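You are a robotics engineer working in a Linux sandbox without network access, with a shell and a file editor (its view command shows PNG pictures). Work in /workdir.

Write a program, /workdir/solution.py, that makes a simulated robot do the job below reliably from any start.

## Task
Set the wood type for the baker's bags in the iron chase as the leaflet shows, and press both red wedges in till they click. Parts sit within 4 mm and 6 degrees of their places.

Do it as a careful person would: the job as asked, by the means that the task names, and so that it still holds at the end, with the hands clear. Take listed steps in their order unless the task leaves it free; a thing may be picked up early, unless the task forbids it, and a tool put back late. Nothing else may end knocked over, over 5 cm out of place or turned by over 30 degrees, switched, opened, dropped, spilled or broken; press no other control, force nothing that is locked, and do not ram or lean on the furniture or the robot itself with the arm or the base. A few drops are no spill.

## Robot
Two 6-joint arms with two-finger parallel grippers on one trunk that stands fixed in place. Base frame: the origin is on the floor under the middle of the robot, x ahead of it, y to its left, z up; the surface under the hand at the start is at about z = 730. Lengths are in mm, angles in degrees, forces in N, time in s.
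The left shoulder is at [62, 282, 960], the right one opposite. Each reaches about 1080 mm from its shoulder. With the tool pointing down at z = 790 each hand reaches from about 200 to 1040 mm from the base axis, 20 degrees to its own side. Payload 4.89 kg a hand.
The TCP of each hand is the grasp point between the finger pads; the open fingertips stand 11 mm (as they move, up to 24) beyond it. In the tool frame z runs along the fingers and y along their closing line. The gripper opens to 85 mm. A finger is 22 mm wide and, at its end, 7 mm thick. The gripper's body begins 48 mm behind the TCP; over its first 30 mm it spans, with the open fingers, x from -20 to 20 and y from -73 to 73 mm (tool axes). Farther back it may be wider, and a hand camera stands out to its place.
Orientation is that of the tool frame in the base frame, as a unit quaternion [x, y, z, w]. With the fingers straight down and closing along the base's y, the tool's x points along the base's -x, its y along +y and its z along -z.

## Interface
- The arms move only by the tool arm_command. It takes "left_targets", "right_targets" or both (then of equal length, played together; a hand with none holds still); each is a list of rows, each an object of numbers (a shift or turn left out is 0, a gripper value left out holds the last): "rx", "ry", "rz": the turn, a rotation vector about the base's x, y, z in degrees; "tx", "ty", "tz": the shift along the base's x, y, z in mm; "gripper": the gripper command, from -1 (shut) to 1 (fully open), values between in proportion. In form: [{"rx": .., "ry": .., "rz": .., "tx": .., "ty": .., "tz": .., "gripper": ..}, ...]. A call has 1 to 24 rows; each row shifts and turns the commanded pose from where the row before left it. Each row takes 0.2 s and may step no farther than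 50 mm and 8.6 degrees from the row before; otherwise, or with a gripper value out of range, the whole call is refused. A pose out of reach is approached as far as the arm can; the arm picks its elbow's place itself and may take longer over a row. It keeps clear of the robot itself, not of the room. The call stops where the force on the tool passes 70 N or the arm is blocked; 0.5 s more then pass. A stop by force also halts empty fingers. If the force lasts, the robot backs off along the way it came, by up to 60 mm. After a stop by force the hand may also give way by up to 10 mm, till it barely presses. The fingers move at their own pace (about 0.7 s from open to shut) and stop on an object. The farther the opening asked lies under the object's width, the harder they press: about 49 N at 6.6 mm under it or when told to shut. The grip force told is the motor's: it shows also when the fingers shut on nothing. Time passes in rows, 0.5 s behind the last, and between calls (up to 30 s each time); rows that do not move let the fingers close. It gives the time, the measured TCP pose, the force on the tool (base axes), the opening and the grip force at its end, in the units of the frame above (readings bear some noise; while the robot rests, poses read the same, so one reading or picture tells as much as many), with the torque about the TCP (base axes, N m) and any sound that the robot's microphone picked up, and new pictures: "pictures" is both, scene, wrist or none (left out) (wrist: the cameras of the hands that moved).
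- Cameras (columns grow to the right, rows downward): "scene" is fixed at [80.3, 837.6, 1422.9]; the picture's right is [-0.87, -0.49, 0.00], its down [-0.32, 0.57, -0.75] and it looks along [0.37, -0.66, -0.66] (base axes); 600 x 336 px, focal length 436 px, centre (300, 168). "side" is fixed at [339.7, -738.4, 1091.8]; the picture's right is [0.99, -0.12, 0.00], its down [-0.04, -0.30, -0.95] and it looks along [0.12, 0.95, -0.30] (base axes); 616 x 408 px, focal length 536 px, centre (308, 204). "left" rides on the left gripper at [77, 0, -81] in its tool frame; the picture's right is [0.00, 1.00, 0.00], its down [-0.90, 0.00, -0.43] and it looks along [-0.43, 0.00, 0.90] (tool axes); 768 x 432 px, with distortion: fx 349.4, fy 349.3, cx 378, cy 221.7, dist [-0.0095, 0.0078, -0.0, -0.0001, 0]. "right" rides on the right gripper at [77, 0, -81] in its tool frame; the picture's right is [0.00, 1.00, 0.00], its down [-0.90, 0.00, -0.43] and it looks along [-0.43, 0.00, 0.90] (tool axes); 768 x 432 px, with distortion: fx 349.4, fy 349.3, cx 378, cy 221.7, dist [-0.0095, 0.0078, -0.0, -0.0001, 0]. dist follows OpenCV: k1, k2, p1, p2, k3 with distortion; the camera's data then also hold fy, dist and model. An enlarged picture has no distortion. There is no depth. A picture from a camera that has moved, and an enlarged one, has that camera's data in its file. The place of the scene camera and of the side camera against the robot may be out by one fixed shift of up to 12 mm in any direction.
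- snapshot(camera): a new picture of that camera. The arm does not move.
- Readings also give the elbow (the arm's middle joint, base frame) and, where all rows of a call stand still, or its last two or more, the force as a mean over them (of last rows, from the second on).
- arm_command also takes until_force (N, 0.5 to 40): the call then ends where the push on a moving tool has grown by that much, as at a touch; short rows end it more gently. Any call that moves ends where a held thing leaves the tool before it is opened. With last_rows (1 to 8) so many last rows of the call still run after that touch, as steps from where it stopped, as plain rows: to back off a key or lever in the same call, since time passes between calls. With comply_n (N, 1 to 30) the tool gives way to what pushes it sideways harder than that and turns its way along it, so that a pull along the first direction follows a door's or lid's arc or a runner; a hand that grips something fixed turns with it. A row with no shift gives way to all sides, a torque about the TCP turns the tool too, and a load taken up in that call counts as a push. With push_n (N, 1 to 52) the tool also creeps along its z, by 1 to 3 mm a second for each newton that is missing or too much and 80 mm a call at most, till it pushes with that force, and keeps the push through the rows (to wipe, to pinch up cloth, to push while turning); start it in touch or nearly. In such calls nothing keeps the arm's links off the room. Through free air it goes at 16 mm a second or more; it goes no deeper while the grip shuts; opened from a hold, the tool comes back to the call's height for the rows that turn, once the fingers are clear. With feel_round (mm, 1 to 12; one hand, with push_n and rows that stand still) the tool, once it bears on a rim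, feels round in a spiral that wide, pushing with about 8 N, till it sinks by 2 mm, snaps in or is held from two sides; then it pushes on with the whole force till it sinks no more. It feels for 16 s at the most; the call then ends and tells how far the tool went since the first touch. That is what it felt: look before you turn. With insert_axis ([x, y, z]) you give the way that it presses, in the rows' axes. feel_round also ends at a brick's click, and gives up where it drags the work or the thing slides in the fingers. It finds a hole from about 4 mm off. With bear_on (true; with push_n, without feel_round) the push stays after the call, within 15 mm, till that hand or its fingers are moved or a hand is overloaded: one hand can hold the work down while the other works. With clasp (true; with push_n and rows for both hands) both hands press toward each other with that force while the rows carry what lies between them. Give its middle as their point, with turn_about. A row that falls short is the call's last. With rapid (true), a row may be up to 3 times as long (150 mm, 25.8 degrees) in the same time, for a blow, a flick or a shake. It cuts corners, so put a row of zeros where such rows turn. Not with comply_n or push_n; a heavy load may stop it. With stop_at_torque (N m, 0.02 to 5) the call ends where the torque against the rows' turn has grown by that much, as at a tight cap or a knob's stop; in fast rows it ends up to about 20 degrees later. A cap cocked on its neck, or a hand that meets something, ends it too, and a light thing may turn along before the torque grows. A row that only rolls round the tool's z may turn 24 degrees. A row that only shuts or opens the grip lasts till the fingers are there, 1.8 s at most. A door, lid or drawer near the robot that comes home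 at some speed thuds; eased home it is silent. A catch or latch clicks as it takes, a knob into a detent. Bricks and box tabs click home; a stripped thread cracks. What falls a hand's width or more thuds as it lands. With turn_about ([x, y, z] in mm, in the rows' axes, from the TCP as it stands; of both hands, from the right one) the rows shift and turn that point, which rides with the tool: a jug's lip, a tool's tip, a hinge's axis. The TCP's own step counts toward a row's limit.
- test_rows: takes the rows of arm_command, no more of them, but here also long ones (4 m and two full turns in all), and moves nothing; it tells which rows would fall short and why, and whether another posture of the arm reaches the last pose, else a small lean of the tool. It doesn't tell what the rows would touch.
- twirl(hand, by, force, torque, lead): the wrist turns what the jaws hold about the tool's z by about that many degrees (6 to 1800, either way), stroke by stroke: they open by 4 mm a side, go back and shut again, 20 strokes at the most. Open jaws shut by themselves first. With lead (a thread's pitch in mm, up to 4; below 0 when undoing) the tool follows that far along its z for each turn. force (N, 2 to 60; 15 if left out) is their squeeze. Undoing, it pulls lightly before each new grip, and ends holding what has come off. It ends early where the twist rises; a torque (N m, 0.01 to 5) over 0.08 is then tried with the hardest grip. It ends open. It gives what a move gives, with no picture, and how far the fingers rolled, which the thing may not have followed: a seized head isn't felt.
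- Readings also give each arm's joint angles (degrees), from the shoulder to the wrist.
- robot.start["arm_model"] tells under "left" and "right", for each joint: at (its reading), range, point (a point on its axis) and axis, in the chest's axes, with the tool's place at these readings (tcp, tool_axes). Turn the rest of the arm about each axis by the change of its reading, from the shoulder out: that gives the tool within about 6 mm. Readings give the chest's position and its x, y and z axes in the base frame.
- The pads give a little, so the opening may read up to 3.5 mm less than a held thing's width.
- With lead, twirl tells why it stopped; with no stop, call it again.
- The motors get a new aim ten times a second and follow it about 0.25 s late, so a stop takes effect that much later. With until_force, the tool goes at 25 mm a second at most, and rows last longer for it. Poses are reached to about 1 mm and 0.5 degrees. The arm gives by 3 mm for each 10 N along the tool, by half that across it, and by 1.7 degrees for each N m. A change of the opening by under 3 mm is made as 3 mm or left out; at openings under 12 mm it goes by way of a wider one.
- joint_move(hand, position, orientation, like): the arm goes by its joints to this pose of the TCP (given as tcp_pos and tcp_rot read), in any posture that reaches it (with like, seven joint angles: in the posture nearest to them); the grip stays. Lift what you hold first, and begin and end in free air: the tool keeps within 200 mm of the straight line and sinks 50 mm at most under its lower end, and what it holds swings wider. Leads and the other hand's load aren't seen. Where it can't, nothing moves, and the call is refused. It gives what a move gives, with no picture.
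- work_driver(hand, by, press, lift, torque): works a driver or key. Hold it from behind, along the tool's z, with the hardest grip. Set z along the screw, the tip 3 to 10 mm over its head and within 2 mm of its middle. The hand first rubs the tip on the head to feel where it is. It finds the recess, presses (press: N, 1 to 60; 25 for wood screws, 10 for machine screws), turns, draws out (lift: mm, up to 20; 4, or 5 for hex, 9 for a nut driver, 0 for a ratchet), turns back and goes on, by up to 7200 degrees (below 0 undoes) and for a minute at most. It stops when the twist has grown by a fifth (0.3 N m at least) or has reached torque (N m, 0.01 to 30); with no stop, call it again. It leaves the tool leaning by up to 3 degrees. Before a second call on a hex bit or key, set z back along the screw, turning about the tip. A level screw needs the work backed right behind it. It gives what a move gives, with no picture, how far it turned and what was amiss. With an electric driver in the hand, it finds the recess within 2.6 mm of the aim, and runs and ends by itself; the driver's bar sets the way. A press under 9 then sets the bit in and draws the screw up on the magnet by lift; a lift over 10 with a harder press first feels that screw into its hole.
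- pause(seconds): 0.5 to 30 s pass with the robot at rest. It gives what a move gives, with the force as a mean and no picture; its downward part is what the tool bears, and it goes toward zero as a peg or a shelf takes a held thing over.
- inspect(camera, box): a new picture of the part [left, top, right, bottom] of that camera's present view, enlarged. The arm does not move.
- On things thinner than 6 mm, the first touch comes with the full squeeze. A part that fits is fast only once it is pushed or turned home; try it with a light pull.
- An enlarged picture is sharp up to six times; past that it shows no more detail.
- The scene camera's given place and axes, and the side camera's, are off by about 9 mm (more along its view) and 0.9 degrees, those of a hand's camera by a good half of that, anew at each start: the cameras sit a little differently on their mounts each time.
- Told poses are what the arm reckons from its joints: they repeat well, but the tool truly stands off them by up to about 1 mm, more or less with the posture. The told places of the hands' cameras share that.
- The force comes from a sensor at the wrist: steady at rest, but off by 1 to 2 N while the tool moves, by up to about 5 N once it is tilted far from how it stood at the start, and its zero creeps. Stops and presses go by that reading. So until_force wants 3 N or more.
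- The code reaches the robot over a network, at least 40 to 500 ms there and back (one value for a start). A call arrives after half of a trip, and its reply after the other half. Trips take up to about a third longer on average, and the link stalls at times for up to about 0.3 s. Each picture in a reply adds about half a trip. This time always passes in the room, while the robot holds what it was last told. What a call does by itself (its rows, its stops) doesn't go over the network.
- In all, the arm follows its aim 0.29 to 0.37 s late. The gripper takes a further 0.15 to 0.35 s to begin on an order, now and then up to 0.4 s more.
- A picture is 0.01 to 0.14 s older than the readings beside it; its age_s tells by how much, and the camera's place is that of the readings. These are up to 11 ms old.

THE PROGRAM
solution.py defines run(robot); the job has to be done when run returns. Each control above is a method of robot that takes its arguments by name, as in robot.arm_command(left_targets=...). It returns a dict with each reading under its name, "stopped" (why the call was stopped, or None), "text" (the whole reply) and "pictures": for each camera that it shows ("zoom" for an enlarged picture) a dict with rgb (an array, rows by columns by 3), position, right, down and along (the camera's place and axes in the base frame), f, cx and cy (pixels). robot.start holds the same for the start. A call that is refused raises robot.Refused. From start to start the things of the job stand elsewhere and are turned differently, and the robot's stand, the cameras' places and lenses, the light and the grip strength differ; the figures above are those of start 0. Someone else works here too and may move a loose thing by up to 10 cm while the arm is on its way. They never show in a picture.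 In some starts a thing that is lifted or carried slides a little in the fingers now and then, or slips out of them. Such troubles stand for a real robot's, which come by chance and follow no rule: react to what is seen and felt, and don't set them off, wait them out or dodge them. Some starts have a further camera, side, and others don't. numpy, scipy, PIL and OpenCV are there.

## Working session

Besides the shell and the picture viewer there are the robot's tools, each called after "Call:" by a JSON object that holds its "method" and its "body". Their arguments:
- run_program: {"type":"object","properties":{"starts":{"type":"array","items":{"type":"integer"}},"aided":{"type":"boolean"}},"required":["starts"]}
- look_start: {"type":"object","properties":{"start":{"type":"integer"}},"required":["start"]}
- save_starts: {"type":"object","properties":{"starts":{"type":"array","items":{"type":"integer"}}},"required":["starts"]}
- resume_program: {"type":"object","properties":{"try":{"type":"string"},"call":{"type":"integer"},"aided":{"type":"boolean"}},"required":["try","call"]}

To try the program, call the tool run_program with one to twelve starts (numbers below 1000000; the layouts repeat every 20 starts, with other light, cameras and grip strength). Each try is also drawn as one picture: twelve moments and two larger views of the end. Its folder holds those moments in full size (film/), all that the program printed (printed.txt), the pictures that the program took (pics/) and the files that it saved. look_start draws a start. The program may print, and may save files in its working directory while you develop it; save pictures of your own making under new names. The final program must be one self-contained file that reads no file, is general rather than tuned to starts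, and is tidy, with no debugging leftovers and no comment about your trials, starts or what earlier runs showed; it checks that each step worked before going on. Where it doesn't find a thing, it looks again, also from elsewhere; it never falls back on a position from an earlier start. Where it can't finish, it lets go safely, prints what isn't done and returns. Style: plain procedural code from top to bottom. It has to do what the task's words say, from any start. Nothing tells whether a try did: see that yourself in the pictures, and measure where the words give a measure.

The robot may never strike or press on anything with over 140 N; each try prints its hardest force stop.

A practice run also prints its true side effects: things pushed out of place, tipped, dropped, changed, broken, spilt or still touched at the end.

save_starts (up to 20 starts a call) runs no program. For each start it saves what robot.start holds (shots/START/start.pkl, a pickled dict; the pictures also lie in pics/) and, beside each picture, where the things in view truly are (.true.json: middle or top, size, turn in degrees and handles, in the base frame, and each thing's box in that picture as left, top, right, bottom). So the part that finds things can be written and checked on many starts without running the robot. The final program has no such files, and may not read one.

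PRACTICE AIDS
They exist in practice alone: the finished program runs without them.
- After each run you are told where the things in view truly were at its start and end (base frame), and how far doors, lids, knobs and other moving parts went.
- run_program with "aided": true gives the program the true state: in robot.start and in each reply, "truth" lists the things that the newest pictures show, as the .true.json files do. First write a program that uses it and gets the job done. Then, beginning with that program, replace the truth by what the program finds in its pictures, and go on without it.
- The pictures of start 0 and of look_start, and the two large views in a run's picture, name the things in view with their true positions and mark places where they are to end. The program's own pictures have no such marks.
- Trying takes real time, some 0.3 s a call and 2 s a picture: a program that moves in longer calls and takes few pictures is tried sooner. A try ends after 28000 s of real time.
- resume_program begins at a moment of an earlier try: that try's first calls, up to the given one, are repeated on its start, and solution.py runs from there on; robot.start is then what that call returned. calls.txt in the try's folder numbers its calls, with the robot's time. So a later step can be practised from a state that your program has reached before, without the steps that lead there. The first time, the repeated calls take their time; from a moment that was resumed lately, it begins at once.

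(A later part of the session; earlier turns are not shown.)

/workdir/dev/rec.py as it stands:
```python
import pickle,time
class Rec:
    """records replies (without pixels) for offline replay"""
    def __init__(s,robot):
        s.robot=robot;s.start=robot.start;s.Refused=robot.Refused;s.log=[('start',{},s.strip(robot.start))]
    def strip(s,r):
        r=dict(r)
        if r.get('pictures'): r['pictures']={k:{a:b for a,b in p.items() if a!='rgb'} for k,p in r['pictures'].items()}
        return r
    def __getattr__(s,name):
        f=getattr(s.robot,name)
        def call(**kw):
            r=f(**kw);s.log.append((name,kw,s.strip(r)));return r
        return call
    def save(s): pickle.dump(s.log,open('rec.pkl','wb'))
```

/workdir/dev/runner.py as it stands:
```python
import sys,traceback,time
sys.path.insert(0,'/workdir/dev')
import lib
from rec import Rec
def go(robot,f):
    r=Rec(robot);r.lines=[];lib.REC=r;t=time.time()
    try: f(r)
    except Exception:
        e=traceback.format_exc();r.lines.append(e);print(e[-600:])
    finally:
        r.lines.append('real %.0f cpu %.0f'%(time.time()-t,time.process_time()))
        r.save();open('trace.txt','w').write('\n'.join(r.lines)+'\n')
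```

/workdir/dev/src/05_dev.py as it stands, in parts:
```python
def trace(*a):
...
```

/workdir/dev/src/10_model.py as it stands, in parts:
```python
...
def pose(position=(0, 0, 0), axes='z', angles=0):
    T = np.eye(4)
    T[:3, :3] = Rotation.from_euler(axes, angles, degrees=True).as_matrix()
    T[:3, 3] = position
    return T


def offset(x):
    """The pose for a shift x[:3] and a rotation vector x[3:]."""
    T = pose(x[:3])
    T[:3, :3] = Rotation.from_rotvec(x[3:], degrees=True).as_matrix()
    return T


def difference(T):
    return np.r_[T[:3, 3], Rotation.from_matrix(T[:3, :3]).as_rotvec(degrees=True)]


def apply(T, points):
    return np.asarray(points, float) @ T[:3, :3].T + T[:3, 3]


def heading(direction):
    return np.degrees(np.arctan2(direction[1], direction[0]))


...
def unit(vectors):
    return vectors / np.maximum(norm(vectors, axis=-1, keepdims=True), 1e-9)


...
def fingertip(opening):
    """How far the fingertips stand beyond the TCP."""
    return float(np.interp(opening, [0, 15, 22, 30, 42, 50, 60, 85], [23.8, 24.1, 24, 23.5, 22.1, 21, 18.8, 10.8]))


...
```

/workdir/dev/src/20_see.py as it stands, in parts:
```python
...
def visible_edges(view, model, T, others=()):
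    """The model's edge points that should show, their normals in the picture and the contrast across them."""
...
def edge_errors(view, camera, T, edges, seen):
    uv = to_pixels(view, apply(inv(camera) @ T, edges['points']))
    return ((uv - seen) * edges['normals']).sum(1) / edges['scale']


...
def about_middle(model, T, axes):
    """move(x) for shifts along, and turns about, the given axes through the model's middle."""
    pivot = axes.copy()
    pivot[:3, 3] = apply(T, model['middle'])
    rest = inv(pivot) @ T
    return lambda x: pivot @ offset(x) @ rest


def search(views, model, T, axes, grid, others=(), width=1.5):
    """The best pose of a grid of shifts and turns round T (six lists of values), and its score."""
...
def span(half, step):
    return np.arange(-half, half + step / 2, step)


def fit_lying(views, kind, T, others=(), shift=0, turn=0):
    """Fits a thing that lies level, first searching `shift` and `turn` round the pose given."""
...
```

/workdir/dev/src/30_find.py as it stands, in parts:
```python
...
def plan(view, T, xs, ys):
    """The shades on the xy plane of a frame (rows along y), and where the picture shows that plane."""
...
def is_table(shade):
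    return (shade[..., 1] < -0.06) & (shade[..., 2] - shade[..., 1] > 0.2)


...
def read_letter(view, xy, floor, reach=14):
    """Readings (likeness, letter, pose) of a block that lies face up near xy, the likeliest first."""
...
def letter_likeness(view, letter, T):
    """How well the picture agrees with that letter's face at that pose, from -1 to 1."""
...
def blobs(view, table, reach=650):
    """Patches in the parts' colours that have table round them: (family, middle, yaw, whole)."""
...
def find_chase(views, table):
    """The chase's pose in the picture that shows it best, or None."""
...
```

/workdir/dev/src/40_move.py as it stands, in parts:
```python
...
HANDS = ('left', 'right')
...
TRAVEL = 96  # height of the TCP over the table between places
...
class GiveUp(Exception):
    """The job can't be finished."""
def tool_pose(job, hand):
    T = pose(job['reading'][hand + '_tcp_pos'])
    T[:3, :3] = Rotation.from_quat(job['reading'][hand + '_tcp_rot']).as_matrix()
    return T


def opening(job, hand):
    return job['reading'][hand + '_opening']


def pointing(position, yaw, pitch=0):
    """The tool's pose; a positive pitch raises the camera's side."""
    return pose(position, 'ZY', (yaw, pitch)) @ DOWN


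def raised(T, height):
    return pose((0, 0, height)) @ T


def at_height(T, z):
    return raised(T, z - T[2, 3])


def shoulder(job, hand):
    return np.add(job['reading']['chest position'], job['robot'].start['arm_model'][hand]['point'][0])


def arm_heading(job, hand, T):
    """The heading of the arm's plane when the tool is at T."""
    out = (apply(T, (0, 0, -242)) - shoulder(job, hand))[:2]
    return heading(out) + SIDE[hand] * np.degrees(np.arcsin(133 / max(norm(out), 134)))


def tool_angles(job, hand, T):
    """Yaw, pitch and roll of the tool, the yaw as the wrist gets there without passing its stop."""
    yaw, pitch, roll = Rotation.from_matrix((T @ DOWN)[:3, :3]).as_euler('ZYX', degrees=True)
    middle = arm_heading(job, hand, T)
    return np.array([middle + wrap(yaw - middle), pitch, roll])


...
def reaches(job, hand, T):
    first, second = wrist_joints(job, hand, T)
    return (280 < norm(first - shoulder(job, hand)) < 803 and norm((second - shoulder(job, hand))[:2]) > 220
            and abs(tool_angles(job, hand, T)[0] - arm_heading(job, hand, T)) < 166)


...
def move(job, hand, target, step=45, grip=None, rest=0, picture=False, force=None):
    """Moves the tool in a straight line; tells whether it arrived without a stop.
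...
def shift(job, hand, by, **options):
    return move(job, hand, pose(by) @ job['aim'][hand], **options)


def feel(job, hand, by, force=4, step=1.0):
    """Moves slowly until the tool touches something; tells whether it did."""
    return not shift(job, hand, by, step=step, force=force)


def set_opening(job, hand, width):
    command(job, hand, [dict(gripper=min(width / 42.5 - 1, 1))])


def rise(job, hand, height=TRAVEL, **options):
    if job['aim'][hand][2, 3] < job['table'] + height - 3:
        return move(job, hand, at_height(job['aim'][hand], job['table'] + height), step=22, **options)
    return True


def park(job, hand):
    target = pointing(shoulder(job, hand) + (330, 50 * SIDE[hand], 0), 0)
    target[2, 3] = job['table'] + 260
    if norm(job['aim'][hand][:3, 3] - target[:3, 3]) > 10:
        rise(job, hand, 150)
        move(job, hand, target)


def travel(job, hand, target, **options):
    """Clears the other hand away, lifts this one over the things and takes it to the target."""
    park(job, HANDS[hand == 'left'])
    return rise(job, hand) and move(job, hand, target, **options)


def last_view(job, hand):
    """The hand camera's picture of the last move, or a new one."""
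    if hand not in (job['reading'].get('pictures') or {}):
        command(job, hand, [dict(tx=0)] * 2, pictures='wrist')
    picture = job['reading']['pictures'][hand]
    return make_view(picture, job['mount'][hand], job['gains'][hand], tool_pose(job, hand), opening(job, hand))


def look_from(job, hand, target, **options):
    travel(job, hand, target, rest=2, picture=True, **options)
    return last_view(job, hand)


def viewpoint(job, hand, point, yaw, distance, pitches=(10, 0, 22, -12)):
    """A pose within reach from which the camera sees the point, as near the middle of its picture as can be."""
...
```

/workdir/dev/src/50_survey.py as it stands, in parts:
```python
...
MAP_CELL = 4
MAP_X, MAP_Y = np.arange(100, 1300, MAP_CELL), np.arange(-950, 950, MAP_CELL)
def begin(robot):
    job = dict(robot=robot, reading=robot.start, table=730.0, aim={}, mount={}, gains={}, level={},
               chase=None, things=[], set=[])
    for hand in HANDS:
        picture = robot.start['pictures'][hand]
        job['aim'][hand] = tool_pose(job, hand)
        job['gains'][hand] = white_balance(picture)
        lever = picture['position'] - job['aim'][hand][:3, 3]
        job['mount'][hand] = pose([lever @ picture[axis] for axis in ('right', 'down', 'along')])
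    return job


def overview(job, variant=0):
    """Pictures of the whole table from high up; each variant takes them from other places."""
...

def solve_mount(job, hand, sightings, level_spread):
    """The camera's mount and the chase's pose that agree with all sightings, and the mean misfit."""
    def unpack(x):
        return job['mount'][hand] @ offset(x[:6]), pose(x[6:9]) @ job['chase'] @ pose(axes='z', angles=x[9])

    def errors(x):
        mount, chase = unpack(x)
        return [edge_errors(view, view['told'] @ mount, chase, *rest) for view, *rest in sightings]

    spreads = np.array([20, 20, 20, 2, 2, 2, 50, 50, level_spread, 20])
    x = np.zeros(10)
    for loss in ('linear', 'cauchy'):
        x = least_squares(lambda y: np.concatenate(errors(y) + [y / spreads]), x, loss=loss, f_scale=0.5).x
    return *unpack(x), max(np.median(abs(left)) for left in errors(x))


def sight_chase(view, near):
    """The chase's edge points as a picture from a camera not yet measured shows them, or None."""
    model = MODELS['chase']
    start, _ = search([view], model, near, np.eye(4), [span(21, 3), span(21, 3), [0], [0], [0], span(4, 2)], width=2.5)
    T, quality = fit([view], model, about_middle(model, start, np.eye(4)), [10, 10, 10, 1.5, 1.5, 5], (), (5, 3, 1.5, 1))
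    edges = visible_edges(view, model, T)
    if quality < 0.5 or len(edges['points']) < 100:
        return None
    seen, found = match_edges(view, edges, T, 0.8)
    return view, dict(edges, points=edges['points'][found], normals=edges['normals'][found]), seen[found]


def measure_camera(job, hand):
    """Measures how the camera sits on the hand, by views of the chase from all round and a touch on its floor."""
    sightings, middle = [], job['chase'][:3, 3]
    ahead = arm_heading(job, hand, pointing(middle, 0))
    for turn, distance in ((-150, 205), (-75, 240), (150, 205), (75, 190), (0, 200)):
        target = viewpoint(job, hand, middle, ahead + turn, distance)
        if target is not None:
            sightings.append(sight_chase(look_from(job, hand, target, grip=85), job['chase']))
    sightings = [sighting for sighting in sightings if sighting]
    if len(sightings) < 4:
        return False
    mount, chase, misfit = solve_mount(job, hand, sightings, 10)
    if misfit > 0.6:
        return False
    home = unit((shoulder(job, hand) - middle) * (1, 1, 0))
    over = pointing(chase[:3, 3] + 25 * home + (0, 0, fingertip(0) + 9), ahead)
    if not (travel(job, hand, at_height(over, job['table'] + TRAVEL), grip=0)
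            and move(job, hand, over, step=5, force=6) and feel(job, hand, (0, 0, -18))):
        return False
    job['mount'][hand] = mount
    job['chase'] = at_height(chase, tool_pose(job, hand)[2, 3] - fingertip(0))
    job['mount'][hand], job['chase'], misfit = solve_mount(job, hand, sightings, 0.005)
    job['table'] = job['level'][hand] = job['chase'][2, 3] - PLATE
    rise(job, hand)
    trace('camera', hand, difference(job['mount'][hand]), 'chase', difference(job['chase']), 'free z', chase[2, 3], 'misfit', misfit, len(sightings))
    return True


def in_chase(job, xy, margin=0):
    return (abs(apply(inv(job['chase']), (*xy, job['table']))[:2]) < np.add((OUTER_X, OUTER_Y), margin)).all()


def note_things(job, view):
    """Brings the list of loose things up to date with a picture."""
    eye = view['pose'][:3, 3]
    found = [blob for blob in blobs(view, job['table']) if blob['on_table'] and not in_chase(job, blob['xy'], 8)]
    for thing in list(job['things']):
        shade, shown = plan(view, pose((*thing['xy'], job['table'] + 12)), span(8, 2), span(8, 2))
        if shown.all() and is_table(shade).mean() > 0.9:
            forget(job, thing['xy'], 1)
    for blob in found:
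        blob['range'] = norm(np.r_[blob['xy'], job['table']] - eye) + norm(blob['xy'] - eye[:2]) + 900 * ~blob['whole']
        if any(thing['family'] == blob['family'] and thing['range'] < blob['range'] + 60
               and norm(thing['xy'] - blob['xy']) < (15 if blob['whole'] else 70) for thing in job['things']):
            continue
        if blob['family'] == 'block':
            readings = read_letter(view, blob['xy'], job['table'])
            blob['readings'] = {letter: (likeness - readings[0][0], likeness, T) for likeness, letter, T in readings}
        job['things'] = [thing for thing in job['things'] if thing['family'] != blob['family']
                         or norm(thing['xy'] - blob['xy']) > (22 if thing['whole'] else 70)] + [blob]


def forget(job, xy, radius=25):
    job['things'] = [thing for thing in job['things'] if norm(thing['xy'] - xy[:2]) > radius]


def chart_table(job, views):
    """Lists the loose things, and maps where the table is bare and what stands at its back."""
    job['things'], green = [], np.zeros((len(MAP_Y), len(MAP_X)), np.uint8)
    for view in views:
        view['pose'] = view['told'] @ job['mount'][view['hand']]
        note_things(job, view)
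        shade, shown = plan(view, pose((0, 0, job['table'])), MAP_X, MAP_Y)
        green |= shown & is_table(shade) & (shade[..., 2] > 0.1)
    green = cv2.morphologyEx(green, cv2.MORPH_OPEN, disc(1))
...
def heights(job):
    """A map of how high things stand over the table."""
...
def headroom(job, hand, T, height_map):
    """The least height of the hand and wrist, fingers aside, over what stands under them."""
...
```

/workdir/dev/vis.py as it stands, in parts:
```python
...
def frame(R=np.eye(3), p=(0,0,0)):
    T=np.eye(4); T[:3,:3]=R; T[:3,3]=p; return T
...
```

View /workdir/out/a.png

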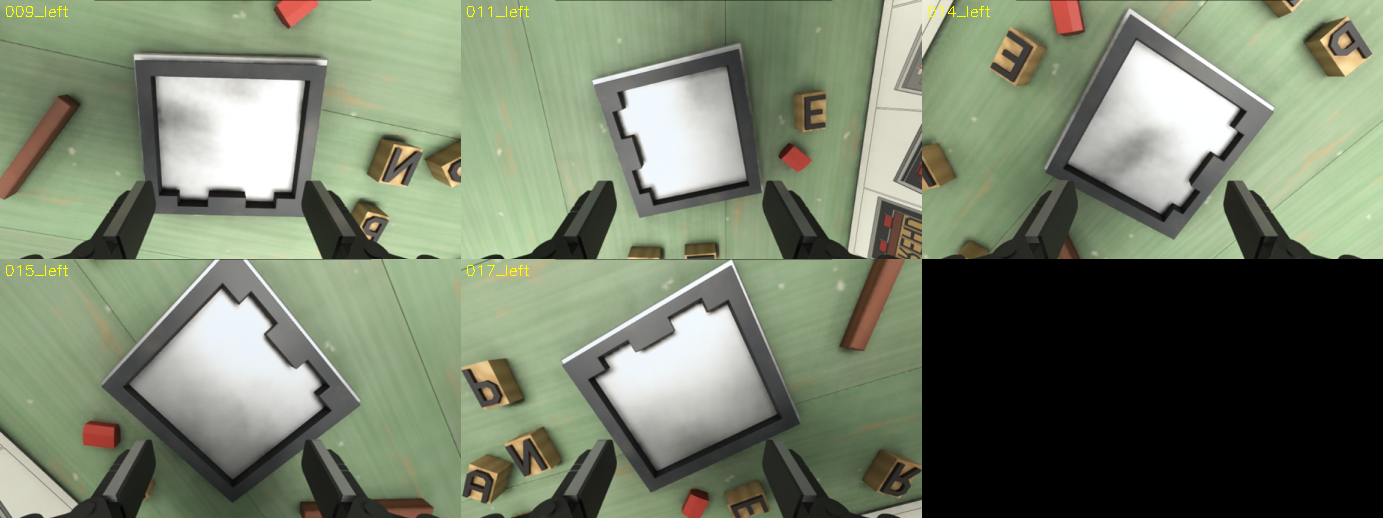

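```bash
cd /workdir; python3 - <<'E'
import re
p='dev/src/50_survey.py';s=open(p).read()
a=s.index('def solve_mount');b=s.index('def sight_chase')
s=s[:a]+'''def solve_mount(job, hand, sightings):
    """Sets the camera's mount and the chase's place to agree with all sightings; gives the misfit."""
    def unpack(x):
        return job['mount'][hand] @ offset(x[:6]), pose((*x[6:8], 0)) @ job['chase'] @ pose(axes='z', angles=x[8])

    def errors(x):
        mount, chase = unpack(x)
        return [edge_errors(view, view['told'] @ mount, chase, *rest) for view, *rest in sightings]

    x, spreads = np.zeros(9), np.array([20, 20, 20, 2, 2, 2, 50, 50, 20])
    for loss in ('linear', 'cauchy'):
        x = least_squares(lambda y: np.concatenate(errors(y) + [y / spreads]), x, loss=loss, f_scale=0.5).x
    misfit = max(np.median(abs(left)) for left in errors(x))
    if misfit < 0.6:
        job['mount'][hand], job['chase'] = unpack(x)
    return misfit


'''+s[b:]
a=s.index('def measure_camera');b=s.index('def in_chase')
s=s[:a]+'''def measure_camera(job, hand, skew=0):
    """Measures how the camera sits on the hand, by views of the chase from all round and a touch on its floor."""
    sightings, middle = [], job['chase'][:3, 3]
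    ahead = arm_heading(job, hand, pointing(middle, 0))
    for turn, distance in ((-150, 205), (-75, 240), (150, 205), (75, 190), (0, 200)):
        target = viewpoint(job, hand, middle, ahead + turn * (1 - skew), distance + 100 * skew)
        if target is not None:
            sightings.append(sight_chase(look_from(job, hand, target, grip=85), job['chase']))
    sightings = [sighting for sighting in sightings if sighting]
    if len(sightings) < 4 or solve_mount(job, hand, sightings) >= 0.6:
        return False
    home = unit((shoulder(job, hand) - middle) * (1, 1, 0))
    over = pointing(job['chase'][:3, 3] + 25 * home + (0, 0, fingertip(0) + 6), ahead)
    if not travel(job, hand, at_height(over, job['table'] + TRAVEL), grip=0):
        return False
    if not move(job, hand, over, step=5, force=5):
        shift(job, hand, (0, 0, 4))
    touched = feel(job, hand, (0, 0, -22))
    floor = tool_pose(job, hand)[2, 3] - fingertip(0)
    rise(job, hand)
    if touched:
        job['chase'] = at_height(job['chase'], floor)
        job['table'] = job['level'][hand] = floor - PLATE
        misfit = solve_mount(job, hand, sightings)
        trace('camera', hand, difference(job['mount'][hand]), 'chase', difference(job['chase']), 'misfit', misfit, len(sightings))
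    return touched


'''+s[b:]
a=s.index('def note_things');b=s.index('def forget')
s=s[:a]+'''def note_things(job, view):
    """Brings the list of loose things up to date with a picture."""
    eye = view['pose'][:3, 3]
    for thing in list(job['things']):
        shade, shown = plan(view, pose((*thing['xy'], job['table'] + 12)), span(8, 2), span(8, 2))
        if shown.all() and is_table(shade).mean() > 0.9:
            forget(job, thing['xy'], 1)
    for blob in blobs(view, job['table']):
        blob['range'] = norm(np.r_[blob['xy'], job['table']] - eye) + norm(blob['xy'] - eye[:2]) + 900 * ~blob['whole']
        if not blob['on_table'] or in_chase(job, blob['xy'], 8) or any(
                thing['family'] == blob['family'] and thing['range'] < blob['range'] + 60
                and norm(thing['xy'] - blob['xy']) < (15 if blob['whole'] else 70) for thing in job['things']):
            continue
        blob['odds'] = {blob['family']: 0}
        if blob['family'] == 'block':
            readings = read_letter(view, blob['xy'], job['table'])
            best, _, T = readings[0]
            blob['odds'] = {letter: likeness - best if best > 0.72 else -0.1 for likeness, letter, _ in readings}
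            blob['xy'] = T[:2, 3] if best > 0.72 else blob['xy']
        job['things'] = [thing for thing in job['things'] if thing['family'] != blob['family']
                         or norm(thing['xy'] - blob['xy']) > (22 if thing['whole'] else 70)] + [blob]


def note_part(job, kind, T):
    """Enters a part whose pose is known in the list of loose things."""
    xy = apply(T, MODELS[kind]['middle'])[:2]
    forget(job, xy)
    job['things'].append(dict(family='block' if kind in WIDTHS else kind, xy=xy, yaw=heading(T[:, 0]), whole=True,
                              range=0, odds={kind: 0.1}))


'''+s[b:]
s+='''

def free_spots(job, radius):
    """Bare places on the table with `radius` of room, those handiest for both hands first."""
    room = cv2.distanceTransform(np.uint8((job['top'] > 0) & (heights(job) == 0)), cv2.DIST_L2, 3) * MAP_CELL
    rows, columns = np.nonzero(room[::8, ::8] > radius)
    spots = np.column_stack([MAP_X[::8][columns], MAP_Y[::8][rows]])
    return spots[np.argsort(norm((spots - (520, 0)) * (1.5, 1), axis=1))][:60]
'''
open(p,'w').write(s)
p='dev/src/40_move.py';s=open(p).read()
a=s.index('def travel');b=s.index('def last_view')
s=s[:a]+'''def travel(job, hand, target, **options):
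    """Clears the other hand away, lifts this one over the things and takes it to the target.

    A hand that leans far is righted first, and leans again only when it is there.
    """
    park(job, HANDS[hand == 'left'])
    if not rise(job, hand):
        return False
    for T in (job['aim'][hand], target):
        yaw, pitch, _ = tool_angles(job, hand, T)
        if abs(pitch) > 25 and not move(job, hand, pointing(T[:3, 3], yaw)):
            return False
    return move(job, hand, target, **options)


'''+s[b:]
open(p,'w').write(s)
E
cat > dev/src/60_handle.py <<'E'


# ---------------------------------------------------------------- taking a part and putting it down

def resting_poses(kind):
    """The part on each of the faces that it can rest on, its middle over the origin, the right way up first."""
    model, poses = MODELS[kind], []
    turns = ((0, 0), (90, 0), (0, 90), (180, 0), (-90, 0), (0, -90))
    for turn in turns[:dict(strip=1, wedge=4).get(kind, 6)]:
        T = pose(axes='xy', angles=turn)
        poses.append(pose((*-apply(T, model['middle'])[:2], -apply(T, model['corners'])[:, 2].min())) @ T)
    return poses


def examine(view, kind, xy, floor, others=()):
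    """The pose of the part of that kind that rests near xy, or None."""
    model, rests = MODELS[kind], resting_poses(kind)
    if kind in WIDTHS:
        likeness, letter, T = read_letter(view, xy, floor)[0]
        if likeness > 0.72:
            T, quality = fit_lying([view], letter, T, others, 2, 6)
            trace('examine', kind, 'read', letter, likeness, quality, difference(T))
            return T if letter == kind and quality > 0.6 else None
    grid = [span(10, 2), span(10, 2), [0], [0], [0], span(15, 3 if kind == 'strip' else 6)]
    guesses = [search([view], model, pose((*xy, floor), 'z', yaw) @ rest, np.eye(4), grid, others)
               for rest in rests for yaw in range(0, 360, 30)]
    fits = [fit_lying([view], kind, T, others) for T, _ in sorted(guesses, key=lambda guess: -guess[1])[:8]]
    T, quality = max(fits, key=lambda found: found[1])
    trace('examine', kind, [(round(q, 2), round(t[2, 2])) for t, q in fits], difference(T))
    return T if quality > 0.65 else None


def look_at(job, xy, distance=190):
    """A close picture of a place on the table, by the hand that is handiest; None if neither gets near."""
    point = np.r_[xy, job['table'] + 12]
    for hand in sorted(HANDS, key=lambda hand: norm(shoulder(job, hand) - point)):
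        target = viewpoint(job, hand, point, arm_heading(job, hand, pointing(point, 0)), distance)
        if target is not None:
            job['table'] = job['level'][hand]
            return look_from(job, hand, target, grip=85)
    return None


def find_part(job, kind):
    """Looks closely at the likeliest things until one is the part; looks the table over anew if none is."""
    for variant in range(1, 5):
        for _ in range(6):
            things = [thing for thing in job['things'] if thing['odds'].get(kind, -1) > -0.12]
            if not things:
                break
            xy = max(things, key=lambda thing: thing['odds'][kind] - 0.05 * (not thing['whole'])
                     - norm(thing['xy'] - (520, 0)) / 2e4)['xy']
            view = look_at(job, xy)
            if view is not None:
                note_things(job, view)
            for thing in job['things']:
                if kind in thing['odds'] and norm(thing['xy'] - xy) < 30:
                    T = None if view is None else examine(view, kind, thing['xy'], job['table'])
                    if T is not None:
                        note_part(job, kind, T)
                        return T
                    del thing['odds'][kind]
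        if variant < 4:
            chart_table(job, overview(job, variant))
    raise GiveUp(f'I cannot find the {name(kind)}')


def name(kind):
    return f'letter {kind}' if kind in WIDTHS else kind


def extent(kind, direction):
    """The part's size along a direction of its own frame."""
    return float(np.ptp(MODELS[kind]['corners'] @ direction))


def top_grips(kind, T, axis, depth):
    """Both grips from above (the tool's pose in the part's frame) that close along an axis, `depth` under the top."""
    middle, top = apply(T, MODELS[kind]['middle']), apply(T, MODELS[kind]['corners'])[:, 2].max()
    position = (*middle[:2], top - depth + fingertip(extent(kind, np.eye(3)[axis])))
    return [inv(T) @ pointing(position, heading(T[:, axis]) + turn) for turn in (-90, 90)]


def ease(job, hand, T, height_map):
    """How freely the hand stands at T; below zero where it doesn't get there or would touch something."""
    if not (reaches(job, hand, T) and reaches(job, hand, at_height(T, job['table'] + TRAVEL))):
        return -1
    return min(headroom(job, hand, T, height_map) - 6, 20)


def choose_grip(job, grips, poses, height_map):
    """The hand and grip that serve best for a part at all of these poses, or None."""
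    best, best_score = None, -np.inf
    for hand, grip in itertools.product(HANDS, grips):
        least = min(ease(job, hand, T @ grip, height_map) for T in poses)
        score = least - sum(norm(T[:3, 3] - shoulder(job, hand)) for T in poses) / 100
        if least >= 0 and score > best_score:
            best, best_score = (hand, grip), score
    return best


def take(job, hand, kind, T, grip, others=(), margin=12):
    """Takes the part at T by that grip, after one more look from just above; tells whether it is held."""
    job['table'] = job['level'][hand]
    width = extent(kind, grip[:3, 1])
    if not travel(job, hand, at_height(T @ grip, job['table'] + TRAVEL), grip=width + margin):
        return False
    if not move(job, hand, raised(T @ grip, 22), step=5, force=6, rest=2, picture=True):
        return False
    view = last_view(job, hand)
    seen, quality = fit_lying([view], kind, T, others, 4, 6)
    trace('take', kind, hand, quality, difference(inv(T) @ seen))
    if quality < 0.55 or T[2, 2] > 0.9 and kind in WIDTHS and letter_likeness(view, kind, seen) < 0.6:
        return False
    if not (move(job, hand, raised(seen @ grip, 20)) and move(job, hand, seen @ grip, step=3, force=5)):
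        return False
    set_opening(job, hand, max(width - 12, 0))
    trace('gripped', opening(job, hand), job['reading'][hand + '_grip_force'], difference(inv(seen @ grip) @ tool_pose(job, hand)))
    if not -4 < opening(job, hand) - width < 2:
        let_go(job, hand, width + margin)
        return False
    job['held'] = dict(hand=hand, kind=kind, grip=grip, width=opening(job, hand))
    forget(job, apply(T, MODELS[kind]['middle']))
    rise(job, hand)
    return holding(job)


def holding(job):
    """Whether the part is still between the fingers; if it has just left them, notes where."""
    held = job['held']
    if held and opening(job, held['hand']) < held['width'] - 4:
        trace('LOST', held['kind'], tool_pose(job, held['hand'])[:3, 3], job['reading']['stopped'])
        note_part(job, held['kind'], tool_pose(job, held['hand']) @ inv(held['grip']))
        job['held'] = None
    return job['held'] is not None


def let_go(job, hand, width, **options):
    job['held'] = None
    set_opening(job, hand, width)
    shift(job, hand, (0, 0, 12), step=4)
    rise(job, hand, **options)


def measure_grip(job, view, others=()):
    """Measures how the part really sits in the fingers; tells whether the picture shows it."""
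    held = job['held']
    model, tool = MODELS[held['kind']], view['tool']
    T = tool @ inv(held['grip'])
    best, quality = fit([view], model, about_middle(model, T, tool), [5, 0.3, 2, 0.1, 3, 0.2], others)
    if quality < 0.75:
        for pitch in span(24, 12):
            start = about_middle(model, T, tool)([0, 0, 0, 0, pitch, 0])
            start, _ = search([view], model, start, tool, [span(10, 1), [0], span(6, 1.5), [0], span(6, 3), [0]], others)
            best, quality = max((best, quality), fit([view], model, about_middle(model, start, tool),
                                                     [5, 0.3, 2, 0.1, 3, 0.2], others), key=lambda found: found[1])
    trace('in hand', quality, difference(inv(T) @ best))
    if quality > 0.5:
        held['grip'] = inv(best) @ tool
    return quality > 0.5


def carry(job, T, height, **options):
    """Carries the held part to `height` over the pose T; tells whether it is there and still held."""
    hand, tool = job['held']['hand'], T @ job['held']['grip']
    above = at_height(tool, max(job['table'] + TRAVEL, tool[2, 3] + height))
    arrived = travel(job, hand, above) and move(job, hand, raised(tool, height), step=5, force=6, **options)
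    return holding(job) and arrived


def put_down(job, T):
    """Sets the held part on the table at T; tells whether that worked."""
    hand, kind, width = (job['held'][key] for key in ('hand', 'kind', 'width'))
    if not carry(job, T, 28, rest=2, picture=True):
        return False
    view = last_view(job, hand)
    measure_grip(job, view)
    if not carry_down(job, T):
        return False
    note_part(job, kind, tool_pose(job, hand) @ inv(job['held']['grip']))
    let_go(job, hand, width + 12)
    return True


def carry_down(job, T):
    """Lowers the held part at T until it touches the table."""
    hand, tool = job['held']['hand'], T @ job['held']['grip']
    if move(job, hand, raised(tool, 25)) and move(job, hand, raised(tool, 4), step=4, force=5):
        feel(job, hand, (0, 0, -8))
    trace('down', difference(inv(tool) @ tool_pose(job, hand)))
    return holding(job) and tool_pose(job, hand)[2, 3] < tool[2, 3] + 4


def moved_to(kind, T, xy, turn):
    """The pose T shifted so that the part's middle is at xy, and turned about the upright."""
    return pose((*xy, 0), 'z', turn) @ pose((*-apply(T, MODELS[kind]['middle'])[:2], 0)) @ T


def find_spot(job, hand, kind, T, grip, suits=lambda T: True):
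    """A pose on the bare table, the same way up as T, that the hand gets to with this grip and that suits."""
    height_map = heights(job)
    T = raised(T, job['table'] - apply(T, MODELS[kind]['corners'])[:, 2].min())
    for xy in free_spots(job, MODELS[kind]['size'].max() / 2 + 45):
        spots = [moved_to(kind, T, xy, turn) for turn in range(0, 360, 30)]
        spots.sort(key=lambda spot: awkwardness(job, hand, spot @ grip))
        for spot in spots:
            if ease(job, hand, spot @ grip, height_map) >= 0 and suits(spot):
                return spot
    return None


def awkwardness(job, hand, T):
    """How far the tool's yaw is from straight ahead or, if the tool leans far, from straight across."""
    yaw, pitch, _ = tool_angles(job, hand, T)
    return abs(abs(yaw - arm_heading(job, hand, T)) - 90 * (abs(pitch) > 25))


def set_aside(job, kind, T, suits):
    """Moves a part to a bare place from where the next step can be done."""
    height_map = heights(job)
    axes = [axis for axis in (1, 0, 2) if abs(T[2, axis]) < 0.5 and MODELS[kind]['size'][axis] < 60]
    for axis in axes if kind != 'wedge' else sorted(axes):
        way = choose_grip(job, top_grips(kind, T, axis, 10), [T], height_map)
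        spot = way and find_spot(job, way[0], kind, T, way[1], suits)
        if spot is not None:
            return take(job, way[0], kind, T, way[1]) and put_down(job, spot)
    raise GiveUp(f'the {name(kind)} lies where I cannot take it')


def slanted_grip(kind, T):
    """The grip for a quarter turn that brings the part's foot down, or nearer to that, and the turned pose."""
    model = MODELS[kind]
    foot = -T[:3, 2] if T[2, 2] > -0.5 else T[:3, 1]
    corners, middle = apply(T, model['corners']), apply(T, model['middle'])
    tips = middle + foot * ((corners - middle) @ foot).max() - 12.5 * foot
    tips[2] = max(corners[:, 2].min() + 8, corners[:, 2].max() - 13)
    across = np.cross((0, 0, 1), foot)
    tool = pointing(tips, heading(foot), -33) @ pose((0, 0, -fingertip(extent(kind, across @ T[:3, :3]))))
    return inv(T) @ tool, pose(middle) @ offset(np.r_[0, 0, 0, 90 * unit(across)]) @ pose(-middle) @ T


def turn_up(job, kind, T):
    """Gives a part that doesn't stand on its foot a quarter turn, by a slanted grip."""
    height_map = heights(job)

    def way_at(T):
        grip, _ = slanted_grip(kind, T)
        way = choose_grip(job, [grip], [T], height_map)
        return way if way and awkwardness(job, way[0], T @ grip) < 50 else None

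    if way_at(T) is None:
        return set_aside(job, kind, T, way_at)
    hand, grip = way_at(T)
    spot = find_spot(job, hand, kind, slanted_grip(kind, T)[1], grip)
    if spot is None:
        raise GiveUp(f'there is no room to turn the {name(kind)}')
    return take(job, hand, kind, T, grip) and put_down(job, spot)
E
cat > dev/src/70_set.py <<'E'


# ---------------------------------------------------------------- setting the type

def leaflet_order():
    """The parts in the order of the leaflet, each with its place in the chase."""
    order, y = [], HEAD_Y
    for word in ('FRESH', 'BREAD'):
        x = LINE_LENGTH / 2
        for letter in word:
            order.append((letter, pose((x - WIDTHS[letter] / 2, y - BLOCK_DEPTH / 2, 0))))
            x -= WIDTHS[letter]
        order.append(('strip', pose((0, y - BLOCK_DEPTH - STRIP_SIDE / 2, 0))))
        y -= BLOCK_DEPTH + STRIP_SIDE
    return order + [('wedge', pose((x, NOTCH_Y + WEDGE_THICK / 2, 0))) for x in (NOTCH_X, -NOTCH_X)]


ORDER = leaflet_order()


def forme(job, without=None):
    """The chase and the parts set in it, as bodies that hide one another."""
    return [(MODELS['chase'], job['chase'])] + [(MODELS[kind], job['chase'] @ P)
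                                               for index, (kind, P) in enumerate(job['set']) if index != without]


def measure_forme(job, view, loose=()):
    """Measures the chase and the parts set in it anew; tells whether the picture shows the chase."""
    model = MODELS['chase']
    start = at_height(job['chase'], job['table'] + PLATE)
    T, quality = fit([view], model, about_middle(model, start, np.eye(4)), [5, 5, 0.12, 0.03, 0.03, 2],
                     forme(job)[1:] + list(loose))
    trace('chase', quality, difference(inv(job['chase']) @ T))
    if quality < 0.5:
        return False
    job['chase'] = pose((*T[:2, 3], job['table'] + PLATE), 'z', heading(T[:, 0]))
    for index, (kind, P) in enumerate(job['set']):
        others = forme(job, index) + list(loose)
        if len(visible_edges(view, MODELS[kind], job['chase'] @ P, others)['points']) > 40:
            T, quality = fit_lying([view], kind, job['chase'] @ P, others)
            if quality > 0.6:
                T = inv(job['chase']) @ T
                job['set'][index] = kind, pose((*T[:2, 3], P[2, 3]), 'z', heading(T[:, 0]))
    trace('set', ' '.join('%s(%.1f %.1f %.1f)' % (k[0], *difference(inv(Q) @ P)[[0, 1, 5]]) for (k, P), (_, Q) in zip(job['set'], ORDER)))
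    return True


def chase_way(job, direction):
    return job['chase'][:3, :3] @ direction


def held_pose(job):
    """The held part's pose in the chase."""
    return inv(job['chase']) @ tool_pose(job, job['held']['hand']) @ inv(job['held']['grip'])


def tips_over_foot(job):
    """How high the fingertips' lowest corner is over the foot of the held part."""
    tip = fingertip(job['held']['width'])
    return apply(job['held']['grip'], [(-11, 0, tip), (11, 0, tip)])[:, 2].min()


def hold_at(job, P, **options):
    """Moves the held part to a pose in the chase."""
    return move(job, job['held']['hand'], job['chase'] @ P @ job['held']['grip'], **options)


def hover(job, place):
    """Brings the held part over its place and measures it and the forme; tells whether all is well."""
    if not carry(job, job['chase'] @ place, 29, rest=2, picture=True):
        return False
    held = job['held']
    view, planned = last_view(job, held['hand']), held['grip']
    if not measure_grip(job, view, forme(job)):
        return False
    slid = difference(held['grip'] @ inv(planned))
    return (measure_forme(job, view, [(MODELS[held['kind']], view['tool'] @ inv(held['grip']))])
            and abs(slid[2]) < 3 and norm(slid[3:]) < 8)


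def corners_set(job, indices):
    return np.vstack([apply(job['set'][i][1], MODELS[job['set'][i][0]]['corners']) for i in indices])


def lower(job, xy, height):
    """Lowers the held part at xy to a height over the chase's floor, or to a touch; gives the height reached."""
    hold_at(job, pose((*xy, max(held_pose(job)[2, 3], height))), step=5, rest=1)
    hold_at(job, pose((*xy, height)), step=1.5, force=4)
    trace('lower', np.array(xy), height, '->', difference(held_pose(job)), job['reading']['stopped'])
    return held_pose(job)[2, 3] if holding(job) else np.inf


def lower_between(job, xy, height, sidesteps):
    """Lowers the held part, stepping aside where it lands on something; tells whether it got down.

    `sidesteps` gives the step from xy for the height of the landing and the number of the attempt.
    """
    aim = np.array(xy, float)
    for attempt in range(6):
        reached = lower(job, aim, height)
        if reached < height + 2.5 or not holding(job):
            return holding(job)
        shift(job, job['held']['hand'], (0, 0, 3))
        aim = aim + sidesteps(reached, attempt)
    return False


def slide(job, hand, direction, reach):
    """Slides along a direction in the chase until everything ahead is closed up; tells whether it is."""
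    touched = feel(job, hand, chase_way(job, np.array(direction) * reach), step=0.7)
    trace('slide', direction, touched, difference(inv(job['chase']) @ tool_pose(job, hand))[:3], job['reading'][hand + '_ft_force'])
    return touched


def set_block(job):
    """Lowers the held block near its place and slides it up to the line above and to its neighbour."""
    index, hand, half = len(job['set']), job['held']['hand'], WIDTHS[job['held']['kind']] / 2
    first_line = index < 5
    beside = corners_set(job, [index - 1])[:, 0].min() if index % 6 else INNER_X
    above = HEAD_Y if first_line else corners_set(job, [5])[:, 1].min()
    gap = min(3, (beside - 2 * half + INNER_X) / 2)
    height = max(0.8, (WALL if first_line else STRIP_SIDE) + 1.5 - tips_over_foot(job))

    def sidesteps(reached, attempt):
        return (-0.8, -0.4) if reached > 17 else (0.8 if index % 6 else -0.8, -0.4)

    if not lower_between(job, (beside - half - gap, above - BLOCK_DEPTH / 2 - 3), height, sidesteps):
        return False
    if slide(job, hand, (0, 1, 0), 12):
        shift(job, hand, chase_way(job, (0, -0.5, 0)))
    slide(job, hand, (1, 0, 0), 10)
    return holding(job)


def set_strip(job):
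    """Lowers the held strip between the side walls, as near its line as the fingers allow."""
    index, hand = len(job['set']), job['held']['hand']
    line = corners_set(job, range(index - 5, index))[:, 1].min() - STRIP_SIDE / 2

    def sidesteps(reached, attempt):
        return 0.9 * (attempt + 1) * (-1) ** attempt, 0

    if index == 5:
        return lower_between(job, (0, line - 13), 0.3, sidesteps)
    if not lower_between(job, (0, line - 2), max(BLOCK_HEIGHT + 1.2 - tips_over_foot(job), WALL + 1), sidesteps):
        return False
    if slide(job, hand, (0, 1, 0), 8):
        hold_at(job, pose((0, *held_pose(job)[1:3, 3] - (1.3, 0))), rest=2)
    trace('strip at', difference(held_pose(job)))
    return holding(job)


def set_wedge(job):
    """Lowers the held wedge into its notch until it bears."""
    x = ORDER[len(job['set'])][1][0, 3]

    def sidesteps(reached, attempt):
        return 0.6 * (attempt + 1) * (-1) ** attempt, 0

    return lower_between(job, (x, NOTCH_Y + 6.5), 7, sidesteps)


def push(job, hand, point, direction, reach):
    """Comes down with shut fingers, their tips' face at a point in the chase, and slides along a direction."""
    tools = [job['chase'] @ pointing(np.array(point) - 7 * np.array(direction) + (0, 0, fingertip(0)),
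                                     heading(direction) + turn) for turn in (-90, 90)]
    height_map = heights(job)
    tool = max(tools, key=lambda T: ease(job, hand, T, height_map) - abs(
        tool_angles(job, hand, T)[0] - tool_angles(job, hand, job['aim'][hand])[0]) / 400)
    touched = (travel(job, hand, at_height(tool, job['table'] + TRAVEL), grip=0)
               and move(job, hand, tool, step=4, force=5) and slide(job, hand, direction, reach))
    shift(job, hand, chase_way(job, -2 * np.array(direction)))
    rise(job, hand)
    return touched


def setting_grips(index, T):
    """The grips with which a part can be set: the fingers have to stay over the walls and the parts beside it."""
    kind = ORDER[index][0]
    if kind == 'strip':
        return top_grips(kind, T, 1, 10 if index == 5 else 5)
    return top_grips(kind, T, 0, 7) if kind == 'wedge' else top_grips(kind, T, 1, 10)


def look_at_place(job, hand, place):
    """A picture of a place in the chase from above, with the fingers wide open."""
    yaw = tool_angles(job, hand, job['aim'][hand])[0]
    target = viewpoint(job, hand, (job['chase'] @ place)[:3, 3], yaw, 205, (0, 10, -12))
    return look_from(job, hand, job['aim'][hand] if target is None else target, grip=85)


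def confirm(job, hand, kind, near):
    """Looks whether the part just let go sits in its place, and if so counts it as set."""
    place, model = ORDER[len(job['set'])][1], MODELS[kind]
    view = look_at_place(job, hand, place)
    measure_forme(job, view, [(model, job['chase'] @ near)])
    T, _ = fit_lying([view], kind, job['chase'] @ near, forme(job), 4, 6)
    T, quality = fit([view], model, about_middle(model, T, job['chase']), [5, 5, 3, 3, 3, 5], forme(job))
    P = inv(job['chase']) @ T
    error = difference(inv(place) @ P)
    trace('confirm', kind, quality, error)
    job['set'].append((kind, pose((*P[:2, 3], near[2, 3]), 'z', heading(P[:, 0]))))
    return True


def set_next(job):
    """One attempt at the next part of the leaflet."""
    index = len(job['set'])
    kind, place = ORDER[index]
    T = find_part(job, kind)
    if T[2, 2] < 0.7:
        return turn_up(job, kind, T)
    height_map = heights(job)

    def way_at(T):
        ways = [choose_grip(job, setting_grips(index, U), [U, job['chase'] @ place], height_map) for U in [T]]
        return ways[0]

    if way_at(T) is None:
        return set_aside(job, kind, T, way_at)
    hand, grip = way_at(T)
    if not (take(job, hand, kind, T, grip) and hover(job, place)
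            and dict(strip=set_strip, wedge=set_wedge).get(kind, set_block)(job)):
        return False
    near = held_pose(job)
    near = pose((*near[:2, 3], near[2, 3] if kind == 'wedge' else 0))
    let_go(job, hand, extent(kind, grip[:3, 1]) + 6)
    if index == 5:
        push(job, hand, (0, near[1, 3] - STRIP_SIDE / 2 - 5, 5), (0, 1, 0), 30)
        near = place
    return confirm(job, hand, kind, near)
E
sed -i "s/chase=None, things=\[\], set=\[\])/chase=None, things=[], set=[], held=None)/" dev/src/50_survey.py
cat > solution.py <<'E'
import sys; sys.path.insert(0,'/workdir/dev')
from runner import go
from lib import *
def main(robot):
    job=begin(robot)
    views=overview(job)
    job['chase']=find_chase(views,job['table'])
    for h in HANDS: trace(h,measure_camera(job,h))
    chart_table(job,views)
    for n in range(8):
        if len(job['set'])>=7: break
        set_next(job)
        if job['held']: break
def run(robot): go(robot,main)
E
```

```text
(no output)
```

Call:
{"method": "run_program", "body": {"starts": [0]}}

```text
start 0: the program ran to its end; ended at 379 s after 166 calls; force stops 0; side effects: none; picture: runs/009_start0/film.png
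truly, at the start (base frame, mm): iron chase middle [554.0, 118.0, 742.0], turned -80.0 degrees; letter f block middle [616.0, 384.0, 742.0], turned -174.0 degrees; letter r block middle [710.0, 300.0, 742.0], turned -124.0 degrees; letter e block middle [439.0, -213.0, 742.0], turned -74.0 degrees; letter s block middle [663.0, -121.0, 742.0], turned -90.0 degrees; letter h block middle [610.0, -263.0, 742.0], turned 135.0 degrees; spacer strip middle [504.0, 312.0, 737.0], turned 150.0 degrees; letter b block middle [671.0, 525.0, 742.0], turned 8.0 degrees; letter r block middle [461.0, 415.0, 742.0], turned 122.0 degrees; letter e block middle [698.0, 144.0, 742.0], turned -174.0 degrees; letter a block middle [582.0, -120.0, 742.0], turned 48.0 degrees; letter d block middle [550.0, 597.0, 742.0], turned -127.0 degrees; spacer strip middle [323.0, -142.0, 737.0], turned 91.0 degrees; locking wedge middle [595.0, 455.0, 737.0], turned 33.0 degrees; locking wedge middle [687.0, 86.0, 737.0], turned 140.0 degrees; letter n block middle [568.0, -55.0, 742.0], turned -88.0 degrees
truly, at the end (base frame, mm): iron chase middle [554.0, 118.0, 742.0], turned -80.0 degrees; letter f block middle [606.0, 70.0, 754.0], turned -79.0 degrees; letter r block middle [601.0, 96.0, 754.0], turned -80.0 degrees; letter e block middle [596.0, 122.0, 754.0], turned -80.0 degrees; letter s block middle [591.0, 148.0, 754.0], turned -80.0 degrees; letter h block middle [586.0, 176.0, 754.0], turned 100.0 degrees; spacer strip middle [504.0, 312.0, 737.0], turned 150.0 degrees; letter b block middle [549.0, 60.0, 754.0], turned -79.0 degrees; letter r block middle [461.0, 415.0, 742.0], turned 122.0 degrees; letter e block middle [698.0, 144.0, 742.0], turned -174.0 degrees; letter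 a block middle [582.0, -120.0, 742.0], turned 48.0 degrees; letter d block middle [550.0, 597.0, 742.0], turned -127.0 degrees; spacer strip middle [567.0, 120.0, 749.0], turned -79.0 degrees; locking wedge middle [595.0, 455.0, 737.0], turned 33.0 degrees; locking wedge middle [687.0, 86.0, 737.0], turned 140.0 degrees; letter n block middle [568.0, -55.0, 742.0], turned -88.0 degrees
```

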